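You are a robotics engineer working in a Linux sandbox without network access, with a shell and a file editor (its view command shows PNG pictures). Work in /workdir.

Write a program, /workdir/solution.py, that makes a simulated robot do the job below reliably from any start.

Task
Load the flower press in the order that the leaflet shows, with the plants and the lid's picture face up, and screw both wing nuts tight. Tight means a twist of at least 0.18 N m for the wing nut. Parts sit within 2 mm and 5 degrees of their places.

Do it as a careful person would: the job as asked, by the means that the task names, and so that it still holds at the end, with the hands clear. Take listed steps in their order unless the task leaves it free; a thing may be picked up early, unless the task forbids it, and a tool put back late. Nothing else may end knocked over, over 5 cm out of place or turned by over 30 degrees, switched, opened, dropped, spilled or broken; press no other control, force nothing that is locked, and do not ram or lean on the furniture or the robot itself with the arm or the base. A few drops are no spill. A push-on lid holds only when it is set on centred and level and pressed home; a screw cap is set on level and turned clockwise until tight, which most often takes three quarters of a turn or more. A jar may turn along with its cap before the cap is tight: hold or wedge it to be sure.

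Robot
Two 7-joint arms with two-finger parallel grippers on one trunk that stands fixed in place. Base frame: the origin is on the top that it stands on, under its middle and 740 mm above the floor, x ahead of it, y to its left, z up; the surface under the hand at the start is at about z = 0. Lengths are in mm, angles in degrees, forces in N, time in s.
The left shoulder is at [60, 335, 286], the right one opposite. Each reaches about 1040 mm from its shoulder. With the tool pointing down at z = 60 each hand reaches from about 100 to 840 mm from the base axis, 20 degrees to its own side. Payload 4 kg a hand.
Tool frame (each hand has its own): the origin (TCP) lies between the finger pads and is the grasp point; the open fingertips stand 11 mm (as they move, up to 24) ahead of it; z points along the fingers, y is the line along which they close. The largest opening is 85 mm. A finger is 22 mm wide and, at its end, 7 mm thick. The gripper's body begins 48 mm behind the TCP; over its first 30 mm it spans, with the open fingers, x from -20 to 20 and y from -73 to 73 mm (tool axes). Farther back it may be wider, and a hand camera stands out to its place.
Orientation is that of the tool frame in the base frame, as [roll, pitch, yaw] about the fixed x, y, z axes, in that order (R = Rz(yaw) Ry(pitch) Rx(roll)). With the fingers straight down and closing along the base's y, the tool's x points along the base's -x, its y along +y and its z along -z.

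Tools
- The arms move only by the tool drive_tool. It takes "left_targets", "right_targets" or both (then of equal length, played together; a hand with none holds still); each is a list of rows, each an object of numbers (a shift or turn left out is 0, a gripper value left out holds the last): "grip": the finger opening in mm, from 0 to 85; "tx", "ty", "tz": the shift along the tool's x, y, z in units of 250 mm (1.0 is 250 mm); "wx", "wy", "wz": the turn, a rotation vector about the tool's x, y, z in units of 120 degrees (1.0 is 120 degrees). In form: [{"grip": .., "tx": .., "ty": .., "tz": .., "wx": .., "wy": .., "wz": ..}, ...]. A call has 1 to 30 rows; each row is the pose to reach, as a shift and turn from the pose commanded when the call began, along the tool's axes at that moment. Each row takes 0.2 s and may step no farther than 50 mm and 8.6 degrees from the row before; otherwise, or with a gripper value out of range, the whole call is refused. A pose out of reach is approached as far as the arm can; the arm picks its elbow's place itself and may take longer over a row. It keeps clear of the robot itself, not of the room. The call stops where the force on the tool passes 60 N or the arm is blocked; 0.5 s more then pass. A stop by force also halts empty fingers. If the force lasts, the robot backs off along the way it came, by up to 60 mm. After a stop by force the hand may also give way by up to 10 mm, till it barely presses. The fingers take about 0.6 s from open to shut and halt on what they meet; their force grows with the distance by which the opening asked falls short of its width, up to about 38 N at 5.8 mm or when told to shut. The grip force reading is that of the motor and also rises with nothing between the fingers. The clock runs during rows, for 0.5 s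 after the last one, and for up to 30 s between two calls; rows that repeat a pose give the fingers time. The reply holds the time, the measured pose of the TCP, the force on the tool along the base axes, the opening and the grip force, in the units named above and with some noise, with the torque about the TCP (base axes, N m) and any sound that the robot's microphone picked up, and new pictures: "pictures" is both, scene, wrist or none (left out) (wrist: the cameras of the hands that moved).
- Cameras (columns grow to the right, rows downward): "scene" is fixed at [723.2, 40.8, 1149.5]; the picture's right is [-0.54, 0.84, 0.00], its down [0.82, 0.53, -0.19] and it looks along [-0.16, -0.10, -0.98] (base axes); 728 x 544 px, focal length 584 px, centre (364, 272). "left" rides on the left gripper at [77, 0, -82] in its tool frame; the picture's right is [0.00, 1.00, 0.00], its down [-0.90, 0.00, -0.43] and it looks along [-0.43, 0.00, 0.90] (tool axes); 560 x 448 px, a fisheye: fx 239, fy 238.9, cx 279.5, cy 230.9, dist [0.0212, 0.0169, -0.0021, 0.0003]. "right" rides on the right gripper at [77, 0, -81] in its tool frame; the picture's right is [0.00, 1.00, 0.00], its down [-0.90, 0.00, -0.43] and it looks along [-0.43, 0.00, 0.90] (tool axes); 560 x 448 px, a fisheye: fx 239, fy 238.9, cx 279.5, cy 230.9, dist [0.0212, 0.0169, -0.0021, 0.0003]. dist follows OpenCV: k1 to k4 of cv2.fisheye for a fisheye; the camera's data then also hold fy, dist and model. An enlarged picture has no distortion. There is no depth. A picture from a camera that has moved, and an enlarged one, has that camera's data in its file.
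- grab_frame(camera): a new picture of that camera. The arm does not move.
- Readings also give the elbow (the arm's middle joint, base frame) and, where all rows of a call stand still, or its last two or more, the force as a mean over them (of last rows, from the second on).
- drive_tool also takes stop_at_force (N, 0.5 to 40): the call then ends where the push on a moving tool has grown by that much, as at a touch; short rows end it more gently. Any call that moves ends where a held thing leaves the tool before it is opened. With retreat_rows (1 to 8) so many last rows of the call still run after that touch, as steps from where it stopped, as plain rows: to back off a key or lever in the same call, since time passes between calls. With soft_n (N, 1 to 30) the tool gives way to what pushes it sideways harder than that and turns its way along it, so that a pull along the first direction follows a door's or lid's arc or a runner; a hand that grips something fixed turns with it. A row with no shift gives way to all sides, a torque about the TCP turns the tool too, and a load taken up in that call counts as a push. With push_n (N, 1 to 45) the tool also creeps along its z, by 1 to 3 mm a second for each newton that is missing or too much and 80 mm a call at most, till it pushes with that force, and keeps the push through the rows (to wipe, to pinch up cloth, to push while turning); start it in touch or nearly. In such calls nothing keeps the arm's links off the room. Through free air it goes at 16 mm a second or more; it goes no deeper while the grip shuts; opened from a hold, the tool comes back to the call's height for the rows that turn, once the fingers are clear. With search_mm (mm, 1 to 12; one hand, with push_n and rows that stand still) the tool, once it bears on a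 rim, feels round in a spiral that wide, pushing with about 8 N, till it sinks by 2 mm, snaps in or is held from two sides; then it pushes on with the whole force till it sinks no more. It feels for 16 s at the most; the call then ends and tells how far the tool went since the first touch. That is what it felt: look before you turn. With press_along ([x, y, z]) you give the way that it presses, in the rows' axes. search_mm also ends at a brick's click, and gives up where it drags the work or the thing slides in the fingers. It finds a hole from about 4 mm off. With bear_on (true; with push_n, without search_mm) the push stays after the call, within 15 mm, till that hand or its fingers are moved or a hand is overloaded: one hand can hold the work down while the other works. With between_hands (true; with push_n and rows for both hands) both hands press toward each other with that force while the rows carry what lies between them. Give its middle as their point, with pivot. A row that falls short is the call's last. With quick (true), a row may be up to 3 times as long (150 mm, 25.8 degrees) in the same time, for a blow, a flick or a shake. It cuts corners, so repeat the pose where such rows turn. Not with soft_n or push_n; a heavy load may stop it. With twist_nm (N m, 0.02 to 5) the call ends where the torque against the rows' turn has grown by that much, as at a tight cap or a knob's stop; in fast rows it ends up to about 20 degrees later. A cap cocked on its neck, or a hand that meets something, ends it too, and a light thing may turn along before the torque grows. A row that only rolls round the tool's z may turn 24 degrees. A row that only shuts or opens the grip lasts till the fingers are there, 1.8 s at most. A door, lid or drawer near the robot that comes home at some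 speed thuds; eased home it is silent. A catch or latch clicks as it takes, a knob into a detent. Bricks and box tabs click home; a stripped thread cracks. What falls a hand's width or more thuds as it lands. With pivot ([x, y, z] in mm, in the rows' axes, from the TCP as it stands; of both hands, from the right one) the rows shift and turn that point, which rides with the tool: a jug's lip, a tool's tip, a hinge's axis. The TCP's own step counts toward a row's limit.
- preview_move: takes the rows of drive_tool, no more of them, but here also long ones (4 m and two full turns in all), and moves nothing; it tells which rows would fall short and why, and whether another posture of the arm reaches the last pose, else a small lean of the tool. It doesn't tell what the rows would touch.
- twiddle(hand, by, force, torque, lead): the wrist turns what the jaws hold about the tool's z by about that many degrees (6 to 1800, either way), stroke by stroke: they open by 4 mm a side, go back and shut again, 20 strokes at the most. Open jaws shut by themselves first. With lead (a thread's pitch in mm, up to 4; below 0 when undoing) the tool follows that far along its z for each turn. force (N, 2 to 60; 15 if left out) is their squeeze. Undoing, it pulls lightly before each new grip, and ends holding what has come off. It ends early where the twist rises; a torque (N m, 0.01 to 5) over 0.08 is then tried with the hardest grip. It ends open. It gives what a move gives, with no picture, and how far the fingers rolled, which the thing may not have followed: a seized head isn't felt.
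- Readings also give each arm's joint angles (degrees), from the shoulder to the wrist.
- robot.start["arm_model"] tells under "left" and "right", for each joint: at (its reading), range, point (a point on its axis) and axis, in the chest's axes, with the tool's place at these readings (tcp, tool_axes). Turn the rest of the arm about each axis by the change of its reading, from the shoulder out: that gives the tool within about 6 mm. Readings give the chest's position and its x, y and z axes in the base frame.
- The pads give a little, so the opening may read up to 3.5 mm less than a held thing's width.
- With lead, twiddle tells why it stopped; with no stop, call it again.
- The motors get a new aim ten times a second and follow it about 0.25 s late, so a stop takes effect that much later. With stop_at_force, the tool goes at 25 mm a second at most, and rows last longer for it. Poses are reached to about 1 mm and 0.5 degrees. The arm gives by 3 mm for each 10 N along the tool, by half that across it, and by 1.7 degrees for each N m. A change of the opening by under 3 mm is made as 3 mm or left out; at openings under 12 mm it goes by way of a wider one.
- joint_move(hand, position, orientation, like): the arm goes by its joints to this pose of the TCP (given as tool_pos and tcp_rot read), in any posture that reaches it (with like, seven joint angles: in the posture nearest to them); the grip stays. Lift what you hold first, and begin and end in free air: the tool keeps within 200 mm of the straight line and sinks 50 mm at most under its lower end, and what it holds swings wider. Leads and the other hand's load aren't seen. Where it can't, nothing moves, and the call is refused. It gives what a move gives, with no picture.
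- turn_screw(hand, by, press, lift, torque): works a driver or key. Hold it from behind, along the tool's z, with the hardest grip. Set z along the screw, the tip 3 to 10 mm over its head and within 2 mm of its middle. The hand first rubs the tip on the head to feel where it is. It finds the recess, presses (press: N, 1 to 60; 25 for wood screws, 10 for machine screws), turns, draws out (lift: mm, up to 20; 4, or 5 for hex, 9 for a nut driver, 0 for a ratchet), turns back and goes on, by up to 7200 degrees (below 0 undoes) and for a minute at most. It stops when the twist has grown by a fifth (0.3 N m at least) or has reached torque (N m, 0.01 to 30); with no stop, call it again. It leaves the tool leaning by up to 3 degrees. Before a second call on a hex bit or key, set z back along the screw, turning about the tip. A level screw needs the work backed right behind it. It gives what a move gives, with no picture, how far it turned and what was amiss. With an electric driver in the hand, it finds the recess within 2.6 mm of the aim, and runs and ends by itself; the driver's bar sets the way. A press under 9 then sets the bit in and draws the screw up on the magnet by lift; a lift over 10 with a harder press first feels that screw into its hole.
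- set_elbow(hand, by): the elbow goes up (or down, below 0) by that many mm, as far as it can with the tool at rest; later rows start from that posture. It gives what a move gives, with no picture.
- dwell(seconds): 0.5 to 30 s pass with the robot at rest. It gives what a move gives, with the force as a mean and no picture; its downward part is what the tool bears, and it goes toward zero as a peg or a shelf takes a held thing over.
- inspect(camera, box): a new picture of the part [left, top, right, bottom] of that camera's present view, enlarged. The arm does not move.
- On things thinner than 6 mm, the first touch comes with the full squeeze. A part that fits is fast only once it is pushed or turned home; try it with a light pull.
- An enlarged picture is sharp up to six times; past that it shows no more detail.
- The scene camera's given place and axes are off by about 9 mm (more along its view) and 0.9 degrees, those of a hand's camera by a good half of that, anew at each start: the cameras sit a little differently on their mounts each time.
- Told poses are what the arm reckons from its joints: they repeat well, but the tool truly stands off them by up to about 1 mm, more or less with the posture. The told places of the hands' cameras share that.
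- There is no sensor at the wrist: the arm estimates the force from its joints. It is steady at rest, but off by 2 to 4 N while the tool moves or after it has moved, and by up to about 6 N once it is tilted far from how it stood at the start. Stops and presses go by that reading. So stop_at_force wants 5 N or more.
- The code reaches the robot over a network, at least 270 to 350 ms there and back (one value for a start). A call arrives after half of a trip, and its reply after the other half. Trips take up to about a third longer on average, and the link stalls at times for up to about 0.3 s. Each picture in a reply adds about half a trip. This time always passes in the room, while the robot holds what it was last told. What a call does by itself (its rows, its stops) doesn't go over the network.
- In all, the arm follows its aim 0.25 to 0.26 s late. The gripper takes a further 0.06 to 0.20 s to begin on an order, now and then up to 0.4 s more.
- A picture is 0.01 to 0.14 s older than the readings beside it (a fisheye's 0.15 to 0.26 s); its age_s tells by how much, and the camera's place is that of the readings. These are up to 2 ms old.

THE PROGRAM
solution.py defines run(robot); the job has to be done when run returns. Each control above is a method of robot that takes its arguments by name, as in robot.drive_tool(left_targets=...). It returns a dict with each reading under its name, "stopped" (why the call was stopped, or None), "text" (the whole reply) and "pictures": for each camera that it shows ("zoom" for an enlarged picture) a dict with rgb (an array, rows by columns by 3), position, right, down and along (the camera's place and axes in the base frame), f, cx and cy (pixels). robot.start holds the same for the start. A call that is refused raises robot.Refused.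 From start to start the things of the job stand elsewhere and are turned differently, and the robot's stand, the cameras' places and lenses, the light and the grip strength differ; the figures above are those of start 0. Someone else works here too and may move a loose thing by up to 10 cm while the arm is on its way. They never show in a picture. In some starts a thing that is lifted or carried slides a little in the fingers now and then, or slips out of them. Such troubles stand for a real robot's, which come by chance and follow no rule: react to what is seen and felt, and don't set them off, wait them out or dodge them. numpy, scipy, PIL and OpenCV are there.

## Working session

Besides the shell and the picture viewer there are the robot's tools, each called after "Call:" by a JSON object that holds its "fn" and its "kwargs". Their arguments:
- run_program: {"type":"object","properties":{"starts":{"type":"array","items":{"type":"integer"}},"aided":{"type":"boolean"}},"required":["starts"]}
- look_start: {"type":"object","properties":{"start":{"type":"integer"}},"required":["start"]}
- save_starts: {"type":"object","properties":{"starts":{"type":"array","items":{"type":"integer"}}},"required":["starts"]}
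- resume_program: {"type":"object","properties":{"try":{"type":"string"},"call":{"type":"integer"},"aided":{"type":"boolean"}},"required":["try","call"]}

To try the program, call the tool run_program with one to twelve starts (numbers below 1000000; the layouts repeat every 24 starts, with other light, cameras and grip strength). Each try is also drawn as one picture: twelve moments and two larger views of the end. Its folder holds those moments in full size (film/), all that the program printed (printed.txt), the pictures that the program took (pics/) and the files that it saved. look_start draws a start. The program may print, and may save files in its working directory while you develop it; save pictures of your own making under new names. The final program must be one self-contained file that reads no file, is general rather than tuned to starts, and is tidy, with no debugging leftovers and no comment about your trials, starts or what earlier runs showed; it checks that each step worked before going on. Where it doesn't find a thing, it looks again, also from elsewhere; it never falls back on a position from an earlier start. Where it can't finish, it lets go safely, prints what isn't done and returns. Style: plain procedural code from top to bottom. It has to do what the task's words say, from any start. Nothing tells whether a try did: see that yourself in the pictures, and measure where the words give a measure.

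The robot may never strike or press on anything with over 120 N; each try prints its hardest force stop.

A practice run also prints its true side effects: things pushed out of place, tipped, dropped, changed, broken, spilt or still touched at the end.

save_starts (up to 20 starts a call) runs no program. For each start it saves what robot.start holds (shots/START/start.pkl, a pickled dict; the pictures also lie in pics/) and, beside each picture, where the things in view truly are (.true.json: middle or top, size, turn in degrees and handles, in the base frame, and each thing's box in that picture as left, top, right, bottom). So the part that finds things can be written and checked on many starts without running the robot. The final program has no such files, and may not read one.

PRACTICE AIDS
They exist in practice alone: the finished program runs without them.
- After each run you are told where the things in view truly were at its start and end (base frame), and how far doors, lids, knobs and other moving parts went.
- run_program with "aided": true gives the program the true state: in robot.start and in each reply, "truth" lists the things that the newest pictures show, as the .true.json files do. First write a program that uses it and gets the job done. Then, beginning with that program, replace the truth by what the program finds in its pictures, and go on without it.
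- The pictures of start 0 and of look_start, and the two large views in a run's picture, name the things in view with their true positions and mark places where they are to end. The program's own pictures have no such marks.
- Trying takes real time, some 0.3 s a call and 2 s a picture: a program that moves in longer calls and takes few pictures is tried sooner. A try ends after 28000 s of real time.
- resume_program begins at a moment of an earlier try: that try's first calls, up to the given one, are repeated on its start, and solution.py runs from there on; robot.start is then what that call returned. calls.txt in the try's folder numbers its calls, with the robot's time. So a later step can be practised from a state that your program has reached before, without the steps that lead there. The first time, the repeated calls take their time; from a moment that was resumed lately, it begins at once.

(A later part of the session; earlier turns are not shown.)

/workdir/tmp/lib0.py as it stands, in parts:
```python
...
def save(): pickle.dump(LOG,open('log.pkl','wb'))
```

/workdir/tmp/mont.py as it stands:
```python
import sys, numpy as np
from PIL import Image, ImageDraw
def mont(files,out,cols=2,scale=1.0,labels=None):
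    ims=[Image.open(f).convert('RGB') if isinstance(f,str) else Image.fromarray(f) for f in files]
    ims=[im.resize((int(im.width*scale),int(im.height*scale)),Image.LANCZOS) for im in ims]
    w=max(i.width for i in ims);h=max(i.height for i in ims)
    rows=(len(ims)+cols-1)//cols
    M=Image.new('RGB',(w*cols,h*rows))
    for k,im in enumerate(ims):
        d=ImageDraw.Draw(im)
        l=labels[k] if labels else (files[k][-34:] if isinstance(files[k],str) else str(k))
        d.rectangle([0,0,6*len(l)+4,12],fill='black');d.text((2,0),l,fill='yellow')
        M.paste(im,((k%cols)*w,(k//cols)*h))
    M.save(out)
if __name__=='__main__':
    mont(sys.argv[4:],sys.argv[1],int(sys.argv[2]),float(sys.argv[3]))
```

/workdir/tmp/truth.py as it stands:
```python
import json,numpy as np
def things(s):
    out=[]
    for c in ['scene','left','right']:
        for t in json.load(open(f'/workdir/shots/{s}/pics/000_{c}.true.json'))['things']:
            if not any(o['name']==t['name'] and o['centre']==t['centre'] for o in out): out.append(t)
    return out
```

```bash
cd /workdir; cat parts/72_small* parts/74_grasp* parts/76_washer*
```

```text
# ---------------------------------------------------------------- finding washers and nuts
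# Their frames have the origin in the middle of the foot and z along the hole; a nut's x runs along its wings.

def part_model(kind):
    """A washer or nut as convex solids (outward normals with distances) and points along its sharp edges."""
    radius, height = (HUB_R, HUB_H) if kind == "nut" else (WASHER_R, WASHER_H)
    solids = [(np.vstack([ring(np.zeros(3), 1.0, 16)[0], Z, -Z]), np.r_[np.full(16, radius), height, 0])]
    lines = [ring(z * Z, r, int(4.8 * r)) for z in (0, height) for r in (radius, 4.1)]
    if kind == "nut":
        corners = np.array([[x, WING_Y, z] for x, z in WING])
        runs = np.roll(corners, -1, axis=0) - corners
        normals = unit(np.cross(Y, runs))
        distances = np.r_[(normals * corners).sum(axis=1), WING_Y, WING_Y]
        solids += [(np.vstack([normals * [side, 1, 1], Y, -Y]), distances) for side in (1, -1)]
        for corner, run in zip(corners, runs):
            count = int(np.linalg.norm(run) / 1.3) + 1
            points = corner + (np.arange(count)[:, None] + 0.5) / count * run
            for mirror in ((1, 1, 1), (1, -1, 1), (-1, 1, 1), (-1, -1, 1)):
                lines.append((points * mirror, np.tile(unit(run) * mirror, (count, 1))))
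    return {"solids": solids, "radius": radius, "height": height,
            "points": np.vstack([line[0] for line in lines]), "tangents": np.vstack([line[1] for line in lines])}


def part_edges(kind, view, pose):
    """The points and tangents of the edges that a view shows of a part, in the part's frame."""
    model, eye = state["models"][kind], local(pose, camera_pose(view)[0])
    flanks = np.array([side * model["radius"] * unit(np.cross(Z, eye)) + z * Z
                       for side in (1, -1) for z in np.arange(1, model["height"], 1.2)])
    points = np.vstack([model["points"], flanks])
    tangents = np.vstack([model["tangents"], np.tile(Z, (len(flanks), 1))])
    visible = np.ones(len(points), bool)
    for normals, distances in model["solids"]:
        room, rate = distances - 0.1 - points @ normals.T, (eye - points) @ normals.T
        reach = room / np.where(np.abs(rate) < 1e-9, 1e-9, rate)
        visible &= np.where(rate < 0, reach, 0).max(axis=1, initial=0) >= np.where(rate >= 0, reach, 1).min(axis=1)
    return points[visible], tangents[visible]


def middle_of(kind, pose):
    return place(pose, MIDDLE[kind] * Z)


def shrunk(view, point, scale):
    """An enlarged picture brought to about that many pixels for each mm at a point."""
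    factor = min(1.0, scale * np.linalg.norm(point - camera_pose(view)[0]) / view["f"][0])
    size = np.round(np.array(view["rgb"].shape[1::-1]) * factor).astype(int)
    factor = size / view["rgb"].shape[1::-1]
    rgb = cv2.resize(view["rgb"], size.tolist(), interpolation=cv2.INTER_AREA)
    return dict(view, rgb=rgb, f=view["f"] * factor, c=(view["c"] + 0.5) * factor - 0.5)


def attitudes(kind, upright):
    """The ways in which a part may stand and, unless it is known to be upright, lie or lean."""
    if kind == "washer":
        return [np.eye(3)] + [turn(yaw * Z) @ turn(tilt * X) for yaw in range(0, 360, 30) for tilt in (15, 30, 45)]
    lying = [turn(yaw * Z) @ turn(tilt * X) @ turn(roll * Z) for yaw in range(0, 360, 12)
             for tilt in (55, 75, 92, 112, 130) for roll in (-18, 0, 18)]
    rolled = [turn(yaw * Z) @ turn(tilt * X) @ turn(roll * Z) for yaw in range(0, 360, 15)
              for tilt in (70, 92, 114) for roll in (-60, -38, 38, 60, 90)]
    steep = [turn(yaw * Z) @ turn(tilt * X) @ turn(roll * Z) for yaw in range(0, 360, 30)
             for tilt in (28, 155) for roll in range(0, 180, 20)]
    standing = [turn(yaw * Z) for yaw in range(0, 180, 6)]
    return standing + ([] if upright else lying + rolled + steep + [axes @ turn(180 * X) for axes in standing])


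def guess_parts(kind, views, centre, reach, rises, upright):
    """Slide a part over the pictures in every attitude. Gives scores and poses, the best first."""
    views = [shrunk(view, centre, 2.0) for view in views]
    maps = [np.array([cv2.GaussianBlur(cv2.dilate(layer, np.ones((2, 2))), (0, 0), 0.7) for layer in edge_maps(view, 0.7)])
            for view in views]
    steps = np.arange(-reach, reach + 0.1, 0.6)
    places = centre + np.stack(np.meshgrid(steps, steps, rises), axis=-1).reshape(-1, len(rises), 3)
    shifts = [(project(view, places) - project(view, centre)).astype(np.float32) for view in views]
    found = []
    for axes in attitudes(kind, upright):
        pose, total = (centre - MIDDLE[kind] * axes[:, 2], axes), 0
        for view, layers, shift in zip(views, maps, shifts):
            points, tangents = part_edges(kind, view, pose)
            span = int(np.abs(shift).max()) + 1
            total = total + sample(shift_scores(view, layers, place(pose, points), tangents @ axes.T, span), shift + span)
        best = np.unravel_index(np.argmax(total), total.shape)
        found.append((total[best] / len(views), (pose[0] + places[best] - centre, axes)))
    return sorted(found, key=lambda item: -item[0])


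def part_match(kind, view, pose):
    """How clearly a picture shows edges where a part in that pose has them (0 to 1)."""
    view = shrunk(view, pose[0], 4.0)
    points, tangents = part_edges(kind, view, pose)
    shown = ~behind_gripper(view, place(pose, points))
    if shown.sum() < 15:
        return 0.0
    scores = shift_scores(view, edge_maps(view, 0.8), place(pose, points[shown]), tangents[shown] @ pose[1].T, 1, True)
    return float(scores.max())


def fit_part(kind, views, pose, reaches=(1.8, 1.2, 0.8, 0.5), spread=(5, 5, 5, 20, 20, 20), frame=np.eye(3)):
    """Fit a part's edges to pictures; spread bounds its shift and turn in a frame. Gives its pose and its match."""
    middle = (middle_of(kind, pose), pose[1])
    scales = [view["f"][0] / np.linalg.norm(middle[0] - camera_pose(view)[0]) for view in views]
    step = np.zeros(6 + 2 * len(views))

    def pose_at(x):
        return compose(nudge(middle, np.r_[frame @ x[:3], frame @ x[3:6]]), (-MIDDLE[kind] * Z, np.eye(3)))

    def slipped(x):
        """Each picture may be off by a little, as the arm is."""
        return [dict(view, c=view["c"] + scale * slip) for view, scale, slip in zip(views, scales, x[6:].reshape(-1, 2))]

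    def residuals(x):
        errors = [misfit(dict(edges, view=view), pose_at(x), 0.0) / edges["scale"] for edges, view in zip(found, slipped(x))]
        return np.r_[np.arcsinh(np.concatenate(errors) / 0.2), x[:6] / spread, (x[:6] / spread) ** 2, x[6:] / VIEW_SLIP]

    for reach in reaches:
        found, pose = [], pose_at(step)
        for view in slipped(step):
            points, tangents = part_edges(kind, view, pose)
            pixels, across, scale, _, good = find_edges(view, place(pose, points), tangents @ pose[1].T, reach, 1.0)
            found.append({"points": points[good], "pixels": pixels[good], "across": across[good], "scale": scale[good]})
        if sum(len(edges["points"]) for edges in found) < 15:
            return pose, 0.0
        step = least_squares(residuals, step, loss="soft_l1", x_scale=np.r_[1, 1, 1, 5, 5, 5, np.ones(len(step) - 6)],
                             max_nfev=12).x
    pose = pose_at(step)
    match = float(np.mean([part_match(kind, view, pose) for view in slipped(step)]))
    middle = middle_of(kind, pose)
    rates = np.vstack([(project(view, middle + frame.T) - project(view, middle)).T / scale for view, scale in zip(views, scales)])
    shift = np.linalg.solve(rates.T @ rates + np.diag((0.1 / np.array(spread[:3])) ** 2), rates.T @ step[6:])
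    return (pose[0] + frame @ shift, pose[1]), match


def part_in(kind, views, centre, reach, rises):
    """The pose of the part that enlarged pictures of one place show, and how well it matches."""
    fits, tried = [], []
    for _, pose in guess_parts(kind, views, centre, reach, rises, False):
        if len(fits) < 5 and all(pose_gap(pose, other)[0] > 4 or pose_gap(pose, other)[1] > 20 for other in tried):
            tried.append(pose)
            fits.append(fit_part(kind, views, pose))
    pose = max(fits, key=lambda fit: fit[1])[0]
    if len(views) > 1:
        axes = turn(heading(pose[1][:, 0]) * Z) if lean(pose[1][:, 2]) < 12 else pose[1]
        fits += [fit_part(kind, views, (pose[0] + rise * Z, axes), (1.2, 0.8, 0.5)) for rise in (-1.2, 0, 1.2)]
    return max(fits, key=lambda fit: fit[1])


def clutter(view, centre, size):
    """Places where a picture shows edges of all directions, as a small part has them; the clearest first."""
    rgb, seen, points = plane_view(view, (at_height(centre, 12), np.eye(3)), size, 1.0)
    seen = cv2.erode((seen & ~behind_gripper(view, points)).astype(np.uint8), np.ones((21, 21)))
    maps = edge_maps({"rgb": 60 * np.log(rgb + 25)}, 0.8)
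    strength = [cv2.GaussianBlur(np.maximum(layer - 0.15, 0), (0, 0), 7) for layer in maps]
    score = np.sort(strength, axis=0)[:4].mean(axis=0) * seen
    rows, columns = np.nonzero((score > 0.02) & (score == cv2.dilate(score, np.ones((21, 21)))))
    return points[rows, columns][np.argsort(-score[rows, columns])]


def over_lid(point, margin=0.0):
    x, y, _ = local(state["press"], point)
    return abs(x) < PLATE[0] / 2 + margin and abs(y) < PLATE[1] / 2 + margin


def is_fitted(kind, point):
    return any(flat_gap(point, bolt_tip(end)) < 24 for end in state["fitted"][kind])


def measure_part(hand, kind, centre):
    """Look at a part closely from four sides. Gives its pose and the pictures, or None."""
    axes = facing(hand, 90)
    z = 105 if over_lid(centre, 130) else 78
    for _ in range(2):
        views = []
        for x, y in ((0, 0), (15, 65), (15, -65), (70, 0)):
            if travel(hand, camera_over(hand, centre + axes @ [x, y, 0], axes, z), z, grip=85):
                views.append(zoom(hand, centre, 36))
        if len(views) < 2:
            break
        pose, match = part_in(kind, views, centre, 9, np.arange(-10.5, 10.6, 1.5))
        keep("part", views, pose, kind)
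        say("part", kind, middle_of(kind, pose), lean(pose[1][:, 2]), 90 - lean(pose[1][:, 0]), match)
        if match > 0.4 and middle_of(kind, pose)[2] > -1:
            return None if is_fitted(kind, pose[0]) else (pose, views)
        pose, match = part_in(kind, views[:1], centre, 16, [0.0])
        if match < 0.36:
            break
        centre = middle_of(kind, pose)
    return None


def spot_part(hand, kind, x, y):
    """Look down from a height and try the likely places round there. Gives what measure_part gives."""
    travel(hand, (np.array([max(x + 40, 400), y, 165.0]), facing(hand, 165)), 130, grip=85)
    view = look(hand)
    keep("spot", view)
    eye, places, on_lid = camera_pose(view)[0], [], []
    for point in clutter(view, np.array([x, y, 0]), (300, 380)):
        high = eye + (point - eye) * (eye[2] - LID_TOP - 5) / (eye[2] - point[2])
        if over_lid(high):
            on_lid.append(high)
        elif point[0] > 335 or abs(point[1]) > 290:
            places.append(point)
    likely = []
    for point in places[:5] + on_lid[:6] + places[5:8]:
        if not is_fitted(kind, point):
            close = zoom(hand, point, 36)
            pose, match = part_in(kind, [close], point, 12, [0.0])
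            keep("try", close, pose, kind)
            say("  try", kind, point, match)
            if match > 0.36:
                likely.append((match, at_height(middle_of(kind, pose), point[2])))
            if match > 0.5:
                break
    for _, centre in sorted(likely, key=lambda item: -item[0])[:3]:
        found = measure_part(hand, kind, centre)
        if found is not None:
            return found
    return None


def find_part(hand, kind, near):
    """A loose washer or nut: first where it was last seen, then over the hand's side of the table."""
    park(OTHER[hand])
    stations = [(x, y * SIDE[hand]) for x, y in ((520, 400), (380, 420), (630, 400), (540, 200), (400, 170),
                                                 (500, 0), (620, 0), (500, 540), (500, -150))]
    for x, y in ([] if near is None else [near[:2]]) + stations:
        found = spot_part(hand, kind, x, y)
        if found is not None:
            return found
    return None


# ---------------------------------------------------------------- taking washers and nuts

def ground_round(kind, pose, views):
    """Heights on a 1 mm grid round a loose part: the mat where any picture shows it, else the board."""
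    centre, mat = at_height(middle_of(kind, pose), 0), False
    for view in views:
        rgb, seen, _ = plane_view(view, (centre, np.eye(3)), (100, 100), 1.0)
        mat = mat | (cv2.medianBlur(is_mat(rgb).astype(np.uint8), 3) > 0) & seen
    disc = cv2.getStructuringElement(cv2.MORPH_ELLIPSE, (17, 17) if kind == "nut" else (25, 25))
    heights = BOARD_TOP * cv2.morphologyEx((~mat).astype(np.uint8), cv2.MORPH_OPEN, disc)
    lowest = place(pose, state["models"][kind]["points"])[:, 2].min()
    floor = min((0, BOARD_TOP, BLOCK_TOP, LID_TOP), key=lambda level: abs(level - lowest))
    return centre, cv2.dilate(np.maximum(heights, floor), np.ones((3, 3)))


def height_under(points, ground):
    """The height of the ground, or of the loaded press, under each point."""
    cells = np.clip(np.round(points[..., :2] - ground[0][:2]).astype(int) + 50, 0, 100)
    x, y, _ = np.moveaxis(local(state["press"], points), -1, 0)
    off_bolt = np.hypot(np.abs(x) - BOLT_X, y)
    off_base = np.maximum(np.abs(x) - BASE[0] / 2, np.abs(y) - BASE[1] / 2)
    nut = (off_bolt < 19) & np.isin(np.sign(x), state["fitted"]["nut"])
    press = np.select([nut, off_bolt < 5, off_bolt < 11, off_base < -2, off_base < 1],
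                      [NUT_SEAT + 20, BOLT_TOP, LID_TOP + WASHER_H, LID_TOP, BASE_TOP])
    return np.maximum(ground[1][cells[..., 0], cells[..., 1]], press)


def gripper_points(width):
    """Points under the fingers, their links, the body and the camera, as the hand shuts on a thing that wide."""
    half, tip = width / 2, tip_reach(width)
    fingers = [[x, side * (half + y), tip - z] for x in np.linspace(-11.5, 11.5, 7) for side in (1, -1)
               for y, z in ((1, 0), (4, 0), (7.5, 0), (11, 0), (15, 12), (19, 26))]
    links = [[x, y * (half + 40), tip - 34] for x in (-20, 0, 20) for y in np.linspace(-1, 1, 9)]
    body = [[x, y, -48] for x in (-20, 20) for y in (-73, -50, 50, 73)]
    camera = [[x, y, -60] for x in (60, 100) for y in (-22, 22)]
    return np.array(fingers + links + body + camera)


def deepest(point, axes, width, ground, most):
    """The grasp with the fingertips as far past a point as the ground lets them go, and how far that is."""
    depths = np.arange(most - 22, most + 0.1, 0.5)
    places = point + np.outer(depths - tip_reach(width), axes[:, 2])
    points = places[:, None] + gripper_points(width) @ axes.T
    clear = np.cumprod((points[..., 2] > height_under(points, ground) + 0.2).all(axis=1)).sum()
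    return (places[max(clear - 1, 0)], axes), depths[max(clear - 1, 0)]


def check_part(hand, kind, pose):
    """See a part again from just over it, its height being known. Gives the same pose back if it is hidden."""
    middle = middle_of(kind, pose)
    view = zoom(hand, middle, 30)
    points, tangents = part_edges(kind, view, pose)
    shift = best_shift(view, place(pose, points), tangents @ pose[1].T, middle, 7)[0] - middle
    seen, match = fit_part(kind, [view], (pose[0] + shift, pose[1]), (1.2, 0.8, 0.5), (3, 3, 0.1, 1, 1, 5))
    keep("check", view, seen, kind)
    say("check", kind, seen[0] - pose[0], match)
    return seen if match > 0.4 else pose


def take_part(hand, kind, pose, grasp, width, touch, give=3.2):
    """Reach a grasp that was planned for a part's pose and lift the part. Gives its pose in the tool, or None."""
    travel(hand, backed_off(grasp, 45), 105 if over_lid(pose[0], 130) else 78, grip=width + 8)
    move(hand, backed_off(grasp, 24), step=15)
    seen = check_part(hand, kind, pose)
    grasp = (grasp[0] + at_height(middle_of(kind, seen) - middle_of(kind, pose), 0), grasp[1])
    reach_down(hand, grasp, touch)
    held = compose(invert(state["pose"][hand]), seen)
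    say("reached", local(grasp, state["pose"][hand][0]))
    if pose_gap(grasp, state["pose"][hand])[0] < 9 and width - give < set_grip(hand, 0) < width + 2.5:
        state["taken from"], shut = state["aim"][hand], state["width"][hand]
        move(hand, raised(state["aim"][hand], 14), step=5)
        if holds(hand, shut, 3) or (state["width"][hand] > 8 and gripping(hand)):
            return held[0] - middle_of(kind, held) * Y, held[1]
        # The part has sprung out, and the fingers may have shut on a bolt or a peg instead.
        move(hand, raised(state["taken from"], 3), step=3, stop_at_force=5)
    say("MISSED", state["width"][hand], width)
    set_grip(hand, width + 8)
    state["missed"].append(grasp)
    move(hand, backed_off(state["aim"][hand], 50), step=15)
    return None


def carry_in(hand):
    """Bring a held part from the hand's side of the table to the press, low so that it can't fall far."""
    gate = camera_over(hand, bolt_tip(end_for(hand)), facing(hand, 90), 66)
    if SIDE[hand] * (state["aim"][hand][0][1] - gate[0][1]) > 0:
        travel(hand, gate, 66, step=30)


def held_part(hand, kind, held):
    """Where a part sits in the fingers now, in the tool's frame, or None if it can't be made out."""
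    if not gripping(hand):
        return None
    tool = state["pose"][hand]
    view = zoom(hand, middle_of(kind, compose(tool, held)), 26)
    hinge = middle_of(kind, held)
    reaches = (1.6, 1.0, 0.6, 0.4)
    best, most = fit_part(kind, [view], compose(tool, held), reaches, (1, 1, 0.1, 0.5, 0.5, 8), tool[1])
    say("  firm", most)
    for count, (x, z, pitch) in enumerate(product((0, -3, 3), (0, 3), (0, -14, 14))):
        if count == 1 and most > 0.5:
            break
        guess = compose((hinge + [x, 0, z], turn(pitch * Y)), (held[0] - hinge, held[1]))
        pose, match = fit_part(kind, [view], compose(tool, guess), reaches, (3, 1, 1.5, 4, 15, 8), tool[1])
        if match > most + 0.03:
            best, most = pose, match
    keep("inhand", view, best, kind)
    now = compose(invert(tool), best)
    say("inhand", kind, now[0], now[0] - held[0], turn_of(now[1] @ held[1].T), most)
    return now if most > 0.33 else None


# ---------------------------------------------------------------- putting washers and nuts on the bolts

def end_for(hand):
    """The end of the press that lies on a hand's side."""
    return int(SIDE[hand] * np.sign(state["press"][1][1, 0]))


def sight_bolt(hand, z):
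    """Find the bolt on the hand's side afresh, from straight over it. Tells whether it was found."""
    end, axes, laden = end_for(hand), facing(hand, 90), gripping(hand)
    for attempt in range(4):
        travel(hand, camera_over(hand, bolt_tip(end), axes, z), z, step=25)
        if laden and not gripping(hand):
            break
        tip = find_bolt(hand, bolt_tip(end), 14)
        if tip is not None:
            state["press"] = (state["press"][0] + tip - bolt_tip(end), state["press"][1])
            return True
        if state["holding"]:
            break
        search_press(hand, axes, attempt)
    return False


def over_bolt(hand, held, yaw, rise):
    """The tool pose that puts a held part upright over the bolt on the hand's side."""
    axis = -held[1][:, 2]
    axes = facing(hand, yaw) @ turn(unit(np.cross(axis, Z)) * lean(axis))
    return state["tip"] + rise * Z - axes @ held[0], axes


def line_up(hand, kind, held, yaw, offset=0.0):
    """Bring a held part to just over its bolt, by sight of both. Gives its pose in the tool, or None."""
    state["tip"] = bolt_tip(end_for(hand))
    travel(hand, over_bolt(hand, held, yaw, 27), 100, step=25)
    held = held_part(hand, kind, held)
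    if held is None:
        return None
    # Where glare hides the tip from here, the sighting from straight above stands.
    tip = find_bolt(hand, state["tip"], 4)
    state["tip"] = (state["tip"] if tip is None else tip) + offset
    move(hand, over_bolt(hand, held, yaw, 8), step=10)
    settle(hand, over_bolt(hand, held, yaw, 3), 0.45)
    return held if gripping(hand) else None


def washer_seated(hand):
    """Whether a washer lies round the bolt on the hand's side."""
    tip = bolt_tip(end_for(hand))
    travel(hand, (at_height(tip, 105), facing(hand, 90)), 105, grip=45)
    tip = find_bolt(hand, tip)
    if tip is None:
        return False
    view = zoom(hand, at_height(tip, LID_TOP + 4), 26)
    fits = [fit_part("washer", [view], (at_height(tip, LID_TOP + rise), np.eye(3)), spread=(0.3, 0.3, 2, 8, 8, 1))
            for rise in (0, 2.5, 5, 7.5)]
    pose, match = max(fits, key=lambda fit: fit[1])
    keep("washer on", view, pose, "washer")
    say("washer on", pose[0] - at_height(tip, LID_TOP), lean(pose[1][:, 2]), match)
    return match > 0.38 and flat_gap(pose[0], tip) < 2


def thread_washer(hand, held):
    """Lower a held washer over its bolt and let it go on the lid."""
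    carry_in(hand)
    for offset in (0.0, 0.7 * Y, -0.7 * Y, 0.7 * X, -0.7 * X):
        if not gripping(hand) or not sight_bolt(hand, 100):
            return False
        lined = line_up(hand, "washer", held, 90, offset)
        if lined is None:
            continue
        lowest = place(state["pose"][hand], np.vstack([fingertip_corners(2 * WASHER_R), lined[0]]))[:, 2].min()
        move(hand, raised(state["aim"][hand], LID_TOP + 1.0 - lowest), step=2, stop_at_force=6)
        held = held_part(hand, "washer", lined) or lined
        foot = place(state["pose"][hand], held[0])
        say("washer foot", foot - state["tip"])
        if foot[2] < BOLT_TOP - 3.5:
            let_go(hand, 32, 30)
            return True
        move(hand, raised(state["aim"][hand], 25), step=8)
    return False


def washer_grasp(hand, pose, ground):
    """The best way to take a washer across, down its axis, and whether the fingers go on to the ground."""
    axis, on_post = pose[1][:, 2], abs(pose[0][2] - BLOCK_TOP) < 2.5
    tilt = turn(unit(np.cross(Z, axis)) * lean(axis)) if lean(axis) > 6 else np.eye(3)
    options = []
    for yaw, offset in product(range(-90, 170, 15), (0, -6, 6)):
        axes = tilt @ facing(hand, yaw)
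        grasp, depth = deepest(pose[0] - offset * axes[:, 0], axes, 2 * WASHER_R, ground, -0.5)
        cost = min(-depth, 3) - depth / 10 + 5 * abs(axes[2, 1]) + abs(offset) / 12 + abs(yaw - 90) / 300
        options.append((cost, backed_off(grasp, -3 * on_post), not on_post))
    return best_option(options)


def add_washer(hand):
    """Put a washer on the bolt on a hand's side, trying again after a miss or a slip."""
    near = None
    for _ in range(10):
        found = find_part(hand, "washer", near)
        if found is None:
            return False
        pose, views = found
        near = pose[0]
        if flat_gap(near, bolt_tip(end_for(hand))) < 4 and near[2] < BOLT_TOP - 3:
            return True
        grasp, touch = washer_grasp(hand, pose, ground_round("washer", pose, views))
        held = take_part(hand, "washer", pose, grasp, 2 * WASHER_R, touch)
        if held is not None:
            if thread_washer(hand, held) and washer_seated(hand):
                return True
            put_back(hand)
            near = state["pose"][hand][0]
    return False
```

```bash
cd /workdir; cat parts/78_nut* parts/80_screw* parts/90_run*; cat mk.sh final.sh tmp/shim.py tmp/dev.py tmp/t33.py
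```

```text
# ---------------------------------------------------------------- standing a nut up

def wing_grasp(hand, pose, ground):
    """The best way to take a lying nut by its wing tips, the camera on the wings' side, and its width; or None."""
    rims = np.array([[[side * x, y, z] for x, z in np.linspace(WING[2], WING[3], 5) for y in (-WING_Y, WING_Y)]
                     for side in (1, -1)])
    contact, along, across = place(pose, WING[3][1] * Z), pose[1][:, 2], pose[1][:, 0]
    options = []
    for share, pitch, offset in product((0, 0.5, 1), (0, 8, 16, 24), range(-4, 15, 2)):
        closing = unit(across * [1, 1, share])
        under = unit(closing * closing[2] - Z)
        ahead = np.cross(closing, under) * np.sign(np.cross(closing, under) @ along)
        axes = np.column_stack([ahead, np.cross(under, ahead), under]) @ turn(-pitch * Y)
        grasp, _ = deepest(contact - offset * axes[:, 0], axes, WING_SPAN, ground, 7)
        x, _, z = np.moveaxis(local(grasp, place(pose, rims)), -1, 0)
        cover = np.minimum(11 - np.abs(x), tip_reach(WING_SPAN) - z)
        hold = np.minimum(cover, 4 - 0.35 * (WING[3][1] - rims[..., 2])).max(axis=1).min()
        swing = np.degrees(np.arccos(-axes[:, 2] @ along))
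        below = -local(pose, place(grasp, fingertip_corners(WING_SPAN)))[:, 2].min()
        skew = np.degrees(np.arccos(min(closing @ across, 1)))
        cost = -hold + 0.05 * max(swing - 75, 0) + 0.1 * max(swing - 92, 0) + 0.3 * max(below + 1.5, 0)
        if hold > 1.6 and swing < 118 and skew < 25 and wrist_span(hand, grasp) > 260:
            options.append((cost + 0.03 * skew + 0.02 * abs(offset), grasp, WING_SPAN - 0.5))
    return best_option(options)


def pinch_grasp(hand, pose, ground):
    """The best way to take a nut from above however it lies, and its width between the fingers."""
    cloud, centre = place(pose, state["models"]["nut"]["points"]), place(pose, 6 * Z)
    options = []
    for yaw, pitch, offset in product(range(-110, 170, 10), (0, -14, 14, -28, 28), (0, -6, 6)):
        axes = facing(hand, yaw) @ turn(pitch * Y)
        x, y, _ = local((centre, axes), cloud).T
        y = y[np.abs(x + offset) < 12.5]
        width, square = np.ptp(y), np.abs(axes[:, 1] @ pose[1]).max()
        grasp, depth = deepest(centre + axes @ [-offset, y.min() + width / 2, 0], axes, width, ground, 7)
        cost = -min(depth, 5) + 15 * (1 - square) + width / 10 + abs(pitch) / 14 + abs(offset) / 6 + abs(yaw - 45) / 200
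        if wrist_span(hand, grasp) > 260:
            options.append((cost, grasp, width))
    return best_option(options)


def set_on_lid(hand, held, axes, spot):
    """Set a held nut down at a spot on the lid with the tool turned so. Gives where its middle is, or None."""
    width = state["width"][hand]
    solid = np.vstack([place(held, state["models"]["nut"]["points"]), fingertip_corners(width)]) @ axes.T
    goal = (at_height(spot - axes @ place(held, 4 * Z), LID_TOP - solid[:, 2].min()), axes)
    say("stand", lean(axes @ held[1][:, 2]), goal[0], (axes @ held[0])[2] - solid[:, 2].min())
    if not move(hand, (at_height(goal[0], 108), axes), raised(goal, 6), step=12) or not gripping(hand):
        return None
    move(hand, raised(goal, -2.5), step=1.5, stop_at_force=5)
    ease(hand)
    centre = middle_of("nut", compose(state["pose"][hand], held))
    say("stood", state["pose"][hand][0] - goal[0])
    set_grip(hand, width + 12)
    high = raised(state["aim"][hand], 50)
    move(hand, raised(state["aim"][hand], 10), high, (high[0], facing(hand, 90)), step=15)
    return centre


def bring_nut(hand, held, by_wings):
    """Put a held nut on the lid beside its bolt, stood up if it is held by its wing tips. Gives its place, or None."""
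    carry_in(hand)
    if not gripping(hand) or not sight_bolt(hand, 108):
        return None
    axes, inward = facing(hand, 90), -end_for(hand) * state["press"][1][:, 0]
    if not by_wings:
        return set_on_lid(hand, held, axes, bolt_tip(end_for(hand)) + 42 * inward)
    raise_elbow(hand, 20)
    held, inward = held_part(hand, "nut", held), -SIDE[hand] * Y
    if held is None:
        return None
    axis = axes @ held[1][:, 2]
    axes = turn(unit(np.cross(axis, Z)) * lean(axis)) @ axes
    axes = turn((heading(inward) - heading(axes[:, 2])) * Z) @ axes
    axes = turn(np.cross(Z, inward) * max(lean(-axes[:, 2]) - 86, 0)) @ axes
    return set_on_lid(hand, held, axes, bolt_tip(end_for(hand)) + 33 * inward)


def on_bolt(hand, pose):
    """Whether a nut sits on the bolt on the hand's side."""
    return lean(pose[1][:, 2]) < 12 and pose[0][2] > NUT_SEAT - 1.3 and flat_gap(pose[0], bolt_tip(end_for(hand))) < 12


def upright_nut(hand, near):
    """Get a nut to stand upright on the lid beside the hand's bolt, unless it is on it. Gives its pose, or None."""
    found, misses = None, 0
    for _ in range(14):
        found = found or find_part(hand, "nut", near)
        if found is None:
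            return None
        pose, views = found
        beside = over_lid(pose[0], -3) and 26 < flat_gap(pose[0], bolt_tip(end_for(hand))) < 54
        if on_bolt(hand, pose) or (beside and lean(pose[1][:, 2]) < 12):
            return pose
        ground = ground_round("nut", pose, views)
        wings = wing_grasp(hand, pose, ground) if misses % 3 < 2 and lean(pose[1][:, 2]) > 55 else None
        plan = wings or pinch_grasp(hand, pose, ground)
        if plan is None:
            return None
        keep("ground", ground, pose, plan)
        say("wings" if wings else "pinch", plan[1:], lean(-plan[0][1][:, 2]), yaw_of(hand, plan[0][1]), local(plan[0], place(pose, WING[3][1] * Z)))
        held = take_part(hand, "nut", pose, *plan, touch=True, give=3.2 if wings else plan[1] - 6)
        misses = misses + 1 if held is None else 0
        centre = middle_of("nut", pose) if held is None else bring_nut(hand, held, wings is not None)
        put_back(hand)
        near = state["pose"][hand][0] if centre is None else centre
        found = None if centre is None else measure_part(hand, "nut", centre)
    return None

# ---------------------------------------------------------------- screwing a nut on

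def hold_press(hand):
    """Take the lid across its width at the hand's own end, leaning away from the other end."""
    park(OTHER[hand])
    for attempt in range(4):
        press, end, axes = state["press"], end_for(hand), leaning(hand, 0)
        travel(hand, (at_height(place(press, end * 70 * X), 125), axes), 110, grip=72)
        view = look(hand)
        seen = press_in(view, press[0], 120)
        keep("holdview", view)
        if seen is None or flat_gap(seen[0], press[0]) > 22:
            search_press(hand, axes, attempt)
            continue
        # This view shows the long sides well and the ends badly, so the place along the press is kept.
        press = state["press"] = (place(seen, local(seen, press[0]) * X), seen[1])
        axes = leaning(hand, 38)
        grasp = backed_off((at_height(place(press, end * 72 * X), LID_TOP - 9), axes), tip_reach(PLATE[1]))
        move(hand, (at_height(grasp[0], 125), axes), raised(grasp, 25), step=20)
        if move(hand, grasp, step=5, stop_at_force=8):
            set_grip(hand, 0)
            if holds(hand, PLATE[1], 2.5):
                state["holding"].append(hand)
                return True
        let_go(hand, 72, 70)
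    return False


def start_nut(hand, pose):
    """Take a standing nut by its hub, set it on its bolt and give it a first turn under a light push."""
    if not sight_bolt(hand, 105):
        return False
    yaw = wrap(yaw_of(hand, down(heading(pose[1][:, 0]))) + 40, 180) - 40
    grasp = (pose[0] + (2.2 + tip_reach(2 * HUB_R)) * Z, facing(hand, yaw))
    held = take_part(hand, "nut", pose, grasp, 2 * HUB_R, False)
    if held is None or not travel(hand, (at_height(bolt_tip(end_for(hand)), 105), grasp[1]), step=15):
        return False
    held = line_up(hand, "nut", held, 5 - 135 * SIDE[hand])
    if held is None:
        return False
    move(hand, raised(state["aim"][hand], -8), step=1, stop_at_force=5)
    say("touch", place(state["pose"][hand], held[0]) - state["tip"])
    tip, (position, axes) = state["tip"], state["aim"][hand]
    spins = [turn(-angle * Z) for angle in np.arange(7.5, 271, 7.5)]
    move(hand, *[(tip + spin @ (position - tip), spin @ axes) for spin in spins], push_n=5, twist_nm=STOP_TWIST)
    say("started", place(state["pose"][hand], held[0]) - state["tip"])
    set_grip(hand, WINGS_CLEAR)
    state["aim"][hand] = state["pose"][hand]
    return True


def stroke_axes(hand, angle):
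    """The tool's axes when it has come that far in a clockwise stroke of half a turn."""
    return facing(hand, 28 + SIDE[hand] * (angle - 90))


def stroke_angle(hand, axes):
    """Where in a stroke the fingers lie flat against wings that run along the x of these axes."""
    return wrap(heading(stroke_axes(hand, 70)[:, 0]) - heading(axes[:, 0]), 180) + 70


def roll_rows(angle, step=12.5):
    return [{"wz": float(part / 120)} for part in np.linspace(0, angle, int(abs(angle) / step) + 2)[1:]]


def play(hand, rows, **options):
    """Run rows that only roll and shift along the tool's z. Tells whether they ran to their end."""
    stopped = note(state["robot"].drive_tool(**{hand + "_targets": rows}, **options))["stopped"]
    goal = compose(state["aim"][hand], (250 * rows[-1].get("tz", 0) * Z, turn(120 * rows[-1].get("wz", 0) * Z)))
    state["aim"][hand] = state["pose"][hand] if stopped else goal
    return not stopped


def standing_nut(views, centre):
    """Find an upright nut in each picture and cross the lines of sight. Gives its pose and the lesser match."""
    fits, weights, aims = [], 0, 0
    for view in views:
        guesses = guess_parts("nut", [view], centre, 12, [0.0], True)[:4]
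        fits.append(max((fit_part("nut", [view], pose, spread=(5, 5, 2, 1, 1, 20)) for _, pose in guesses),
                        key=lambda fit: fit[1]))
        middle = middle_of("nut", fits[-1][0])
        ray = unit(middle - camera_pose(view)[0])
        across = np.eye(3) - np.outer(ray, ray)
        weights, aims = weights + across, aims + across @ middle
    (_, match), (clearest, _) = sorted(fits, key=lambda fit: fit[1])
    return (np.linalg.solve(weights, aims) - MIDDLE["nut"] * Z, turn(heading(clearest[1][:, 0]) * Z)), match


def nut_on_bolt(hand):
    """See the nut on the hand's bolt from two sides. Gives its pose, or None."""
    tip = bolt_tip(end_for(hand))
    travel(hand, (at_height(tip, 107), stroke_axes(hand, 180)), 107, grip=WINGS_CLEAR)
    views = [zoom(hand, tip + 4 * Z, 30)]
    play(hand, roll_rows(-180))
    views.append(zoom(hand, tip + 4 * Z, 30))
    pose, match = standing_nut(views, tip + 4 * Z)
    keep("on", views, pose, "nut")
    say("on bolt", pose[0] - tip, heading(pose[1][:, 0]), lean(pose[1][:, 2]), match)
    return pose if match > 0.4 and pose[0][2] < BOLT_TOP else None


def lasting_twist(hand):
    """Turn a little farther and let go. Gives the twist that the nut held against the resting hand, in N m."""
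    rows = roll_rows(6, 2.5)
    play(hand, rows + rows[-1:] * 2)
    loaded = state["moment"][hand][2]
    set_grip(hand, WINGS_CLEAR)
    return loaded - state["moment"][hand][2]


def run_down(hand, pose):
    """Turn a nut by its wings, stroke by stroke, till it stops the hand. Gives the twist that it holds and its turn."""
    angle, height, turned = stroke_angle(hand, pose[1]), pose[0][2], 0.0
    play(hand, roll_rows(angle))
    settle(hand, (at_height(pose[0], height + 12 + tip_reach(0)), stroke_axes(hand, angle)), 0.7, 2)
    for _ in range(17):
        play(hand, [{"grip": 0.0}, {"tz": 1.5 / 250}])
        if state["width"][hand] < 1.5:
            break
        start = heading(state["pose"][hand][1][:, 0])
        free = play(hand, roll_rows(180 - angle, 12.5 if height > NUT_SEAT + 2.5 else 7.5), twist_nm=STOP_TWIST)
        turned += wrap(start - heading(state["pose"][hand][1][:, 0]) - 90) + 90
        if free:
            sink, back, angle = min(PITCH * (180 - angle) / 360, max(height - NUT_SEAT, 0)), -180, 0
            height -= sink
        else:
            torque = lasting_twist(hand)
            say("stopped", height, torque, state["width"][hand])
            if torque > TIGHT:
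                return torque, turned
            angle, sink = stroke_angle(hand, state["pose"][hand][1]), 0
            back = wrap(heading(state["aim"][hand][1][:, 0]) - heading(stroke_axes(hand, angle)[:, 0]) + 90) - 90
        rows = [{"grip": WINGS_CLEAR}] + roll_rows(back)
        play(hand, rows + [dict(rows[-1], tz=(sink - 1.5) / 250)])
    set_grip(hand, WINGS_CLEAR)
    return 0.0, turned


def tighten(hand):
    """Run the nut down its bolt till it is tight, and see that it sits on the washer. Gives its turn, or None."""
    torque, total = 0.0, 0.0
    for _ in range(4):
        pose = nut_on_bolt(hand)
        if pose is None:
            return None
        if torque > TIGHT and pose[0][2] < NUT_SEAT + 2.6:
            return total
        torque, turned = run_down(hand, pose)
        total += turned
    return None


def add_nut(hand):
    """Screw a nut tight on the bolt on a hand's side, trying again after a miss or a slip."""
    near = None
    for _ in range(7):
        pose = upright_nut(hand, near)
        if pose is None:
            return False
        started = hold_press(OTHER[hand]) and (on_bolt(hand, pose) or start_nut(hand, pose))
        tight = started and tighten(hand) is not None
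        put_back(hand)
        release_press()
        if tight:
            return True
        near = pose[0]
    return False


def retighten_nuts():
    """The stack settles under the nuts, so try them in turn till neither gives any more."""
    firm = 0
    for hand in 5 * HANDS:
        turned = tighten(hand) if hold_press(OTHER[hand]) else None
        say("RETRY", hand, turned)
        release_press()
        firm = firm + 1 if turned is not None and turned < 25 else 0
        if firm == 2:
            return True
    return False


# ---------------------------------------------------------------- the job

def begin(robot):
    state.clear()
    state.update(robot=robot, pose={}, width={}, squeeze={}, moment={}, joints={}, lens={}, seat={})
    state.update(mount={hand: np.zeros(6) for hand in HANDS}, models={kind: part_model(kind) for kind in MIDDLE})
    state.update(plates=[], stack=[], fitted={kind: [] for kind in MIDDLE}, missed=[], busy="right", holding=[])
    state.update(shifted=np.zeros(3), refusals={hand: 0 for hand in HANDS})
    note(robot.start)
    state["aim"] = dict(state["pose"])
    for hand in HANDS:
        state["lens"][hand] = make_view(robot.start["pictures"][hand], hand)
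        state["seat"][hand] = compose(invert(state["pose"][hand]), state["lens"][hand]["told"])


def do_job(todo):
    """Go through the leaflet's steps till one fails, and strike those that are done off the list."""
    if not all(calibrate(hand) for hand in HANDS):
        return
    for kind in ORDER:
        if not add_plate(kind):
            return
        state["stack"].append(kind)
        todo.pop(0)
    for kind, add in (("washer", add_washer), ("nut", add_nut)):
        for hand in HANDS:
            if not add(hand):
                return
            state["fitted"][kind].append(end_for(hand))
            say("DONE", kind, hand)
            todo.pop(0)
    if retighten_nuts():
        todo.pop(0)


def clear_hands():
    """Set down what is still held and take both hands away."""
    release_press()
    for hand in HANDS:
        put_back(hand)
        park(hand)


def run(robot):
    todo = ORDER + [f"{hand} {kind}" for kind in MIDDLE for hand in HANDS] + ["last check of the nuts"]
    begin(robot)
    try:
        do_job(todo)
    except (robot.Refused, ValueError) as error:
        say(traceback.format_exc())
        print("Stopped:", error)
    clear_hands()
    say("END", todo)
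    print("Not done: " + ", ".join(todo) + "." if todo else "The press is loaded and both wing nuts are tight.")
#!/bin/bash
# mk.sh [experiment.py]: dev build
cd /workdir; cat parts/*.py $1 tmp/shim.py > solution.py; python3 -m pyflakes solution.py 2>/dev/null | head; python3 -c "import ast;ast.parse(open('solution.py').read())"
#!/bin/bash
# final.sh [out]: the program without its development lines
cd /workdir; cat parts/*.py | grep -vE '^\s*(say|keep)\(' > ${1:-solution.py}; python3 -m pyflakes ${1:-solution.py}; python3 -c "import ast;ast.parse(open('${1:-solution.py}').read())"

# ---- dev shim
import pickle, traceback
np.set_printoptions(suppress=True, linewidth=200, precision=2)
_LOG = []
_KEEP = []
def say(*a):
    a = [round(float(x), 2) if isinstance(x, (float, np.floating)) else x for x in a]
    _LOG.append('[%d %.0fs] ' % (_N[0], _N[1]) + ' '.join(str(x) for x in a))
_N = [0, 0.0]
def keep(tag, *things):
    def small(t):
        if isinstance(t, dict) and 'rgb' in t:
            return dict(t, rgb=cv2.imencode('.png', t['rgb'].astype(np.uint8))[1])
        if isinstance(t, list): return [small(u) for u in t]
        return t
    _KEEP.append((tag, _N[0], {h: m.copy() for h, m in state['mount'].items()}, [small(t) for t in things]))
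class _Spy:
    def __init__(s, r): s._r = r; s.start = r.start; s.Refused = r.Refused
    def __getattr__(s, name):
        f = getattr(s._r, name)
        def g(**kw):
            r = f(**kw); _N[0] += 1
            if 'time_s' in r: _N[1] = r['time_s']
            if 'truth' in r: state['truth'] = r['truth']
            if 'left_tool_pos' in r:
                hs = [h for h in HANDS if h + '_targets' in kw or kw.get('hand') == h] or HANDS
                extra = {k: v for k, v in kw.items() if not k.endswith('_targets')}
                for h in hs:
                    _LOG.append('   #%d %s %s %s %s F%s M%s w%s/%s J%s %s %s' % (_N[0], name[:5], h[0], r[h + '_tool_pos'], r[h + '_tcp_rot'], r[h + '_force'], r[h + '_moment'], r[h + '_gripper_width'], r[h + '_finger_force'], [int(round(a)) for a in r[h + '_joint angles']], extra or '', r['stopped'] or ''))
                odd = [l for l in r['text'].split('\n') if not l.startswith(('left_', 'right_', 'chest', 'time_s', 'left joints allow', 'right joints allow'))]
                if odd: _LOG.append('   TEXT ' + ' | '.join(odd))
            return r
        return g
_run = run
def run(robot):
    try:
        _run(_Spy(robot))
    except Exception:
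        _LOG.append(traceback.format_exc()); print(traceback.format_exc()[-600:])
    open('log.txt', 'w').write('\n'.join(_LOG) + '\n')
    pickle.dump((state.get('seat'), _KEEP), open('keep.pkl', 'wb'))
import glob,sys,json,pickle,os
sys.path.insert(0,'/workdir/tmp')
from mont import mont
from truth import things
from PIL import Image
import numpy as np
np.set_printoptions(suppress=True,linewidth=200,precision=2)
src=''.join(open(f).read() for f in sorted(glob.glob('/workdir/parts/*.py')))
open('/workdir/tmp/_all.py','w').write(src)
exec(compile(src,'/workdir/tmp/_all.py','exec'))
state['mount']={h:np.zeros(6) for h in ('left','right','scene')}
state['models']={k:part_model(k) for k in MIDDLE}
def loadpic(path,hand):
    d=json.load(open(path[:-4]+'.json')); d['rgb']=np.array(Image.open(path).convert('RGB'))
    return make_view(d,hand)
def dots(v,P,img=None,col=(255,0,0),r=.9):
    img=v['rgb'].astype(np.uint8).copy() if img is None else img
    for u in project(v,np.atleast_2d(P)):
        if np.all(np.abs(u)<2000): cv2.circle(img,(int(round(u[0]*16)),int(round(u[1]*16))),int(16*r),col,-1,cv2.LINE_AA,4)
    return img
def say(*a): print(*[round(float(x),2) if isinstance(x,(float,np.floating)) else x for x in a])
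def keep(*a): pass
def load(run):
    d='/workdir/runs/'+run
    seat,K=pickle.load(open(d+'/keep.pkl','rb')); state['seat']=seat
    return K
def big(t):
    if isinstance(t,dict) and 'rgb' in t: return dict(t,rgb=cv2.imdecode(t['rgb'],1).astype(np.float32))
    if isinstance(t,list): return [big(u) for u in t]
    return t
def use(k):
    state['mount']=k[2]; return [big(t) for t in k[3]]
def u8(v): return np.clip(v['rgb'] if isinstance(v,dict) else v,0,255).astype(np.uint8)
from dev import *
K=load('034_start110')
for k in K:
    if k[0]=='part' and k[1] in (595,603,811,833,887,895,925,949,1015,1092,1254,1279):
        views,pose,kind=use(k)
        # centre = crossing of view axes
        A=0;b=0
        for v in views:
            e,R=camera_pose(v); r=unit(R@np.append((np.array(v['rgb'].shape[1::-1])/2-v['c'])/v['f'],1)); P=np.eye(3)-np.outer(r,r); A=A+P;b=b+P@e
        c=np.linalg.solve(A,b)
        f,m=part_in('nut',views,c,9,np.arange(-10.5,10.6,1.5))
        say(k[1],c,middle_of('nut',f),lean(f[1][:,2]),90-lean(f[1][:,0]),m)
```

```bash
cd /workdir; ls shots | tr '\n' ' '; ls shots/200 shots/200/pics; cat > tmp/t40.py <<'E'
from dev import *
rows=[]
ims=[]
for s in sorted(map(int,os.listdir('/workdir/shots'))):
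    r=[]
    for c in ('scene','left','right'):
        f=glob.glob(f'/workdir/shots/{s}/pics/*{c}.png')
        im=np.array(Image.open(f[0]).convert('RGB'))
        r.append(round(float((im.min(axis=2)>245).mean()),3)); r.append(round(float((im.max(axis=2)>250).mean()),3))
        if c=='scene' and s>=200: ims.append(cv2.resize(im,None,fx=.5,fy=.5,interpolation=cv2.INTER_AREA))
    print(s,r)
g=np.vstack([np.hstack(ims[i:i+5]) for i in range(0,20,5)])
Image.fromarray(g).save('/workdir/tmp/m.png')
E
cd tmp; python3 t40.py
```

```text
0 10 11 12 13 14 15 16 17 18 19 2 20 200 201 202 203 204 205 206 207 208 209 21 210 211 212 213 214 215 216 217 218 219 22 23 24 25 26 27 3 4 5 6 7 8 9 shots/200:
pics
start.pkl

shots/200/pics:
000_left.json
000_left.png
000_left.true.json
000_right.json
000_right.png
000_right.true.json
000_scene.json
000_scene.png
000_scene.true.json
0 [0.036, 0.067, 0.044, 0.101, 0.021, 0.033]
2 [0.028, 0.042, 0.046, 0.109, 0.009, 0.029]
3 [0.027, 0.052, 0.007, 0.018, 0.0, 0.0]
4 [0.01, 0.027, 0.021, 0.065, 0.0, 0.038]
5 [0.0, 0.0, 0.022, 0.042, 0.0, 0.001]
6 [0.047, 0.065, 0.02, 0.046, 0.015, 0.039]
7 [0.034, 0.071, 0.037, 0.074, 0.029, 0.047]
8 [0.026, 0.042, 0.057, 0.094, 0.007, 0.012]
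9 [0.023, 0.053, 0.011, 0.024, 0.0, 0.0]
10 [0.012, 0.018, 0.0, 0.0, 0.007, 0.01]
11 [0.017, 0.03, 0.016, 0.029, 0.006, 0.011]
12 [0.042, 0.063, 0.01, 0.025, 0.019, 0.034]
13 [0.059, 0.083, 0.036, 0.1, 0.032, 0.059]
14 [0.099, 0.164, 0.013, 0.025, 0.02, 0.031]
15 [0.009, 0.015, 0.012, 0.025, 0.0, 0.0]
16 [0.023, 0.033, 0.014, 0.095, 0.002, 0.012]
17 [0.014, 0.028, 0.03, 0.083, 0.027, 0.047]
18 [0.0, 0.002, 0.0, 0.0, 0.01, 0.019]
19 [0.018, 0.035, 0.07, 0.13, 0.0, 0.002]
20 [0.081, 0.157, 0.013, 0.019, 0.021, 0.041]
21 [0.049, 0.08, 0.032, 0.066, 0.0, 0.0]
22 [0.01, 0.014, 0.0, 0.001, 0.006, 0.007]
23 [0.042, 0.136, 0.05, 0.194, 0.0, 0.0]
24 [0.014, 0.024, 0.017, 0.035, 0.001, 0.002]
25 [0.01, 0.094, 0.0, 0.0, 0.017, 0.018]
26 [0.007, 0.018, 0.013, 0.021, 0.011, 0.058]
27 [0.01, 0.057, 0.01, 0.019, 0.0, 0.0]
200 [0.0, 0.004, 0.011, 0.071, 0.005, 0.027]
201 [0.005, 0.018, 0.014, 0.032, 0.0, 0.017]
202 [0.01, 0.013, 0.0, 0.0, 0.063, 0.099]
203 [0.0, 0.0, 0.015, 0.028, 0.0, 0.0]
204 [0.067, 0.092, 0.0, 0.0, 0.006, 0.013]
205 [0.011, 0.041, 0.01, 0.019, 0.02, 0.038]
206 [0.036, 0.103, 0.043, 0.082, 0.067, 0.1]
207 [0.001, 0.0, 0.0, 0.0, 0.005, 0.023]
208 [0.006, 0.004, 0.015, 0.023, 0.024, 0.1]
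209 [0.01, 0.025, 0.017, 0.026, 0.012, 0.027]
210 [0.002, 0.003, 0.022, 0.033, 0.0, 0.004]
211 [0.006, 0.027, 0.001, 0.002, 0.02, 0.046]
212 [0.014, 0.031, 0.015, 0.032, 0.0, 0.0]
213 [0.0, 0.0, 0.005, 0.0, 0.013, 0.005]
214 [0.073, 0.134, 0.0, 0.004, 0.021, 0.037]
215 [0.002, 0.043, 0.012, 0.067, 0.064, 0.109]
216 [0.026, 0.045, 0.013, 0.016, 0.003, 0.009]
217 [0.0, 0.0, 0.028, 0.078, 0.093, 0.128]
218 [0.01, 0.016, 0.0, 0.0, 0.069, 0.154]
219 [0.025, 0.029, 0.0, 0.0, 0.007, 0.024]
```

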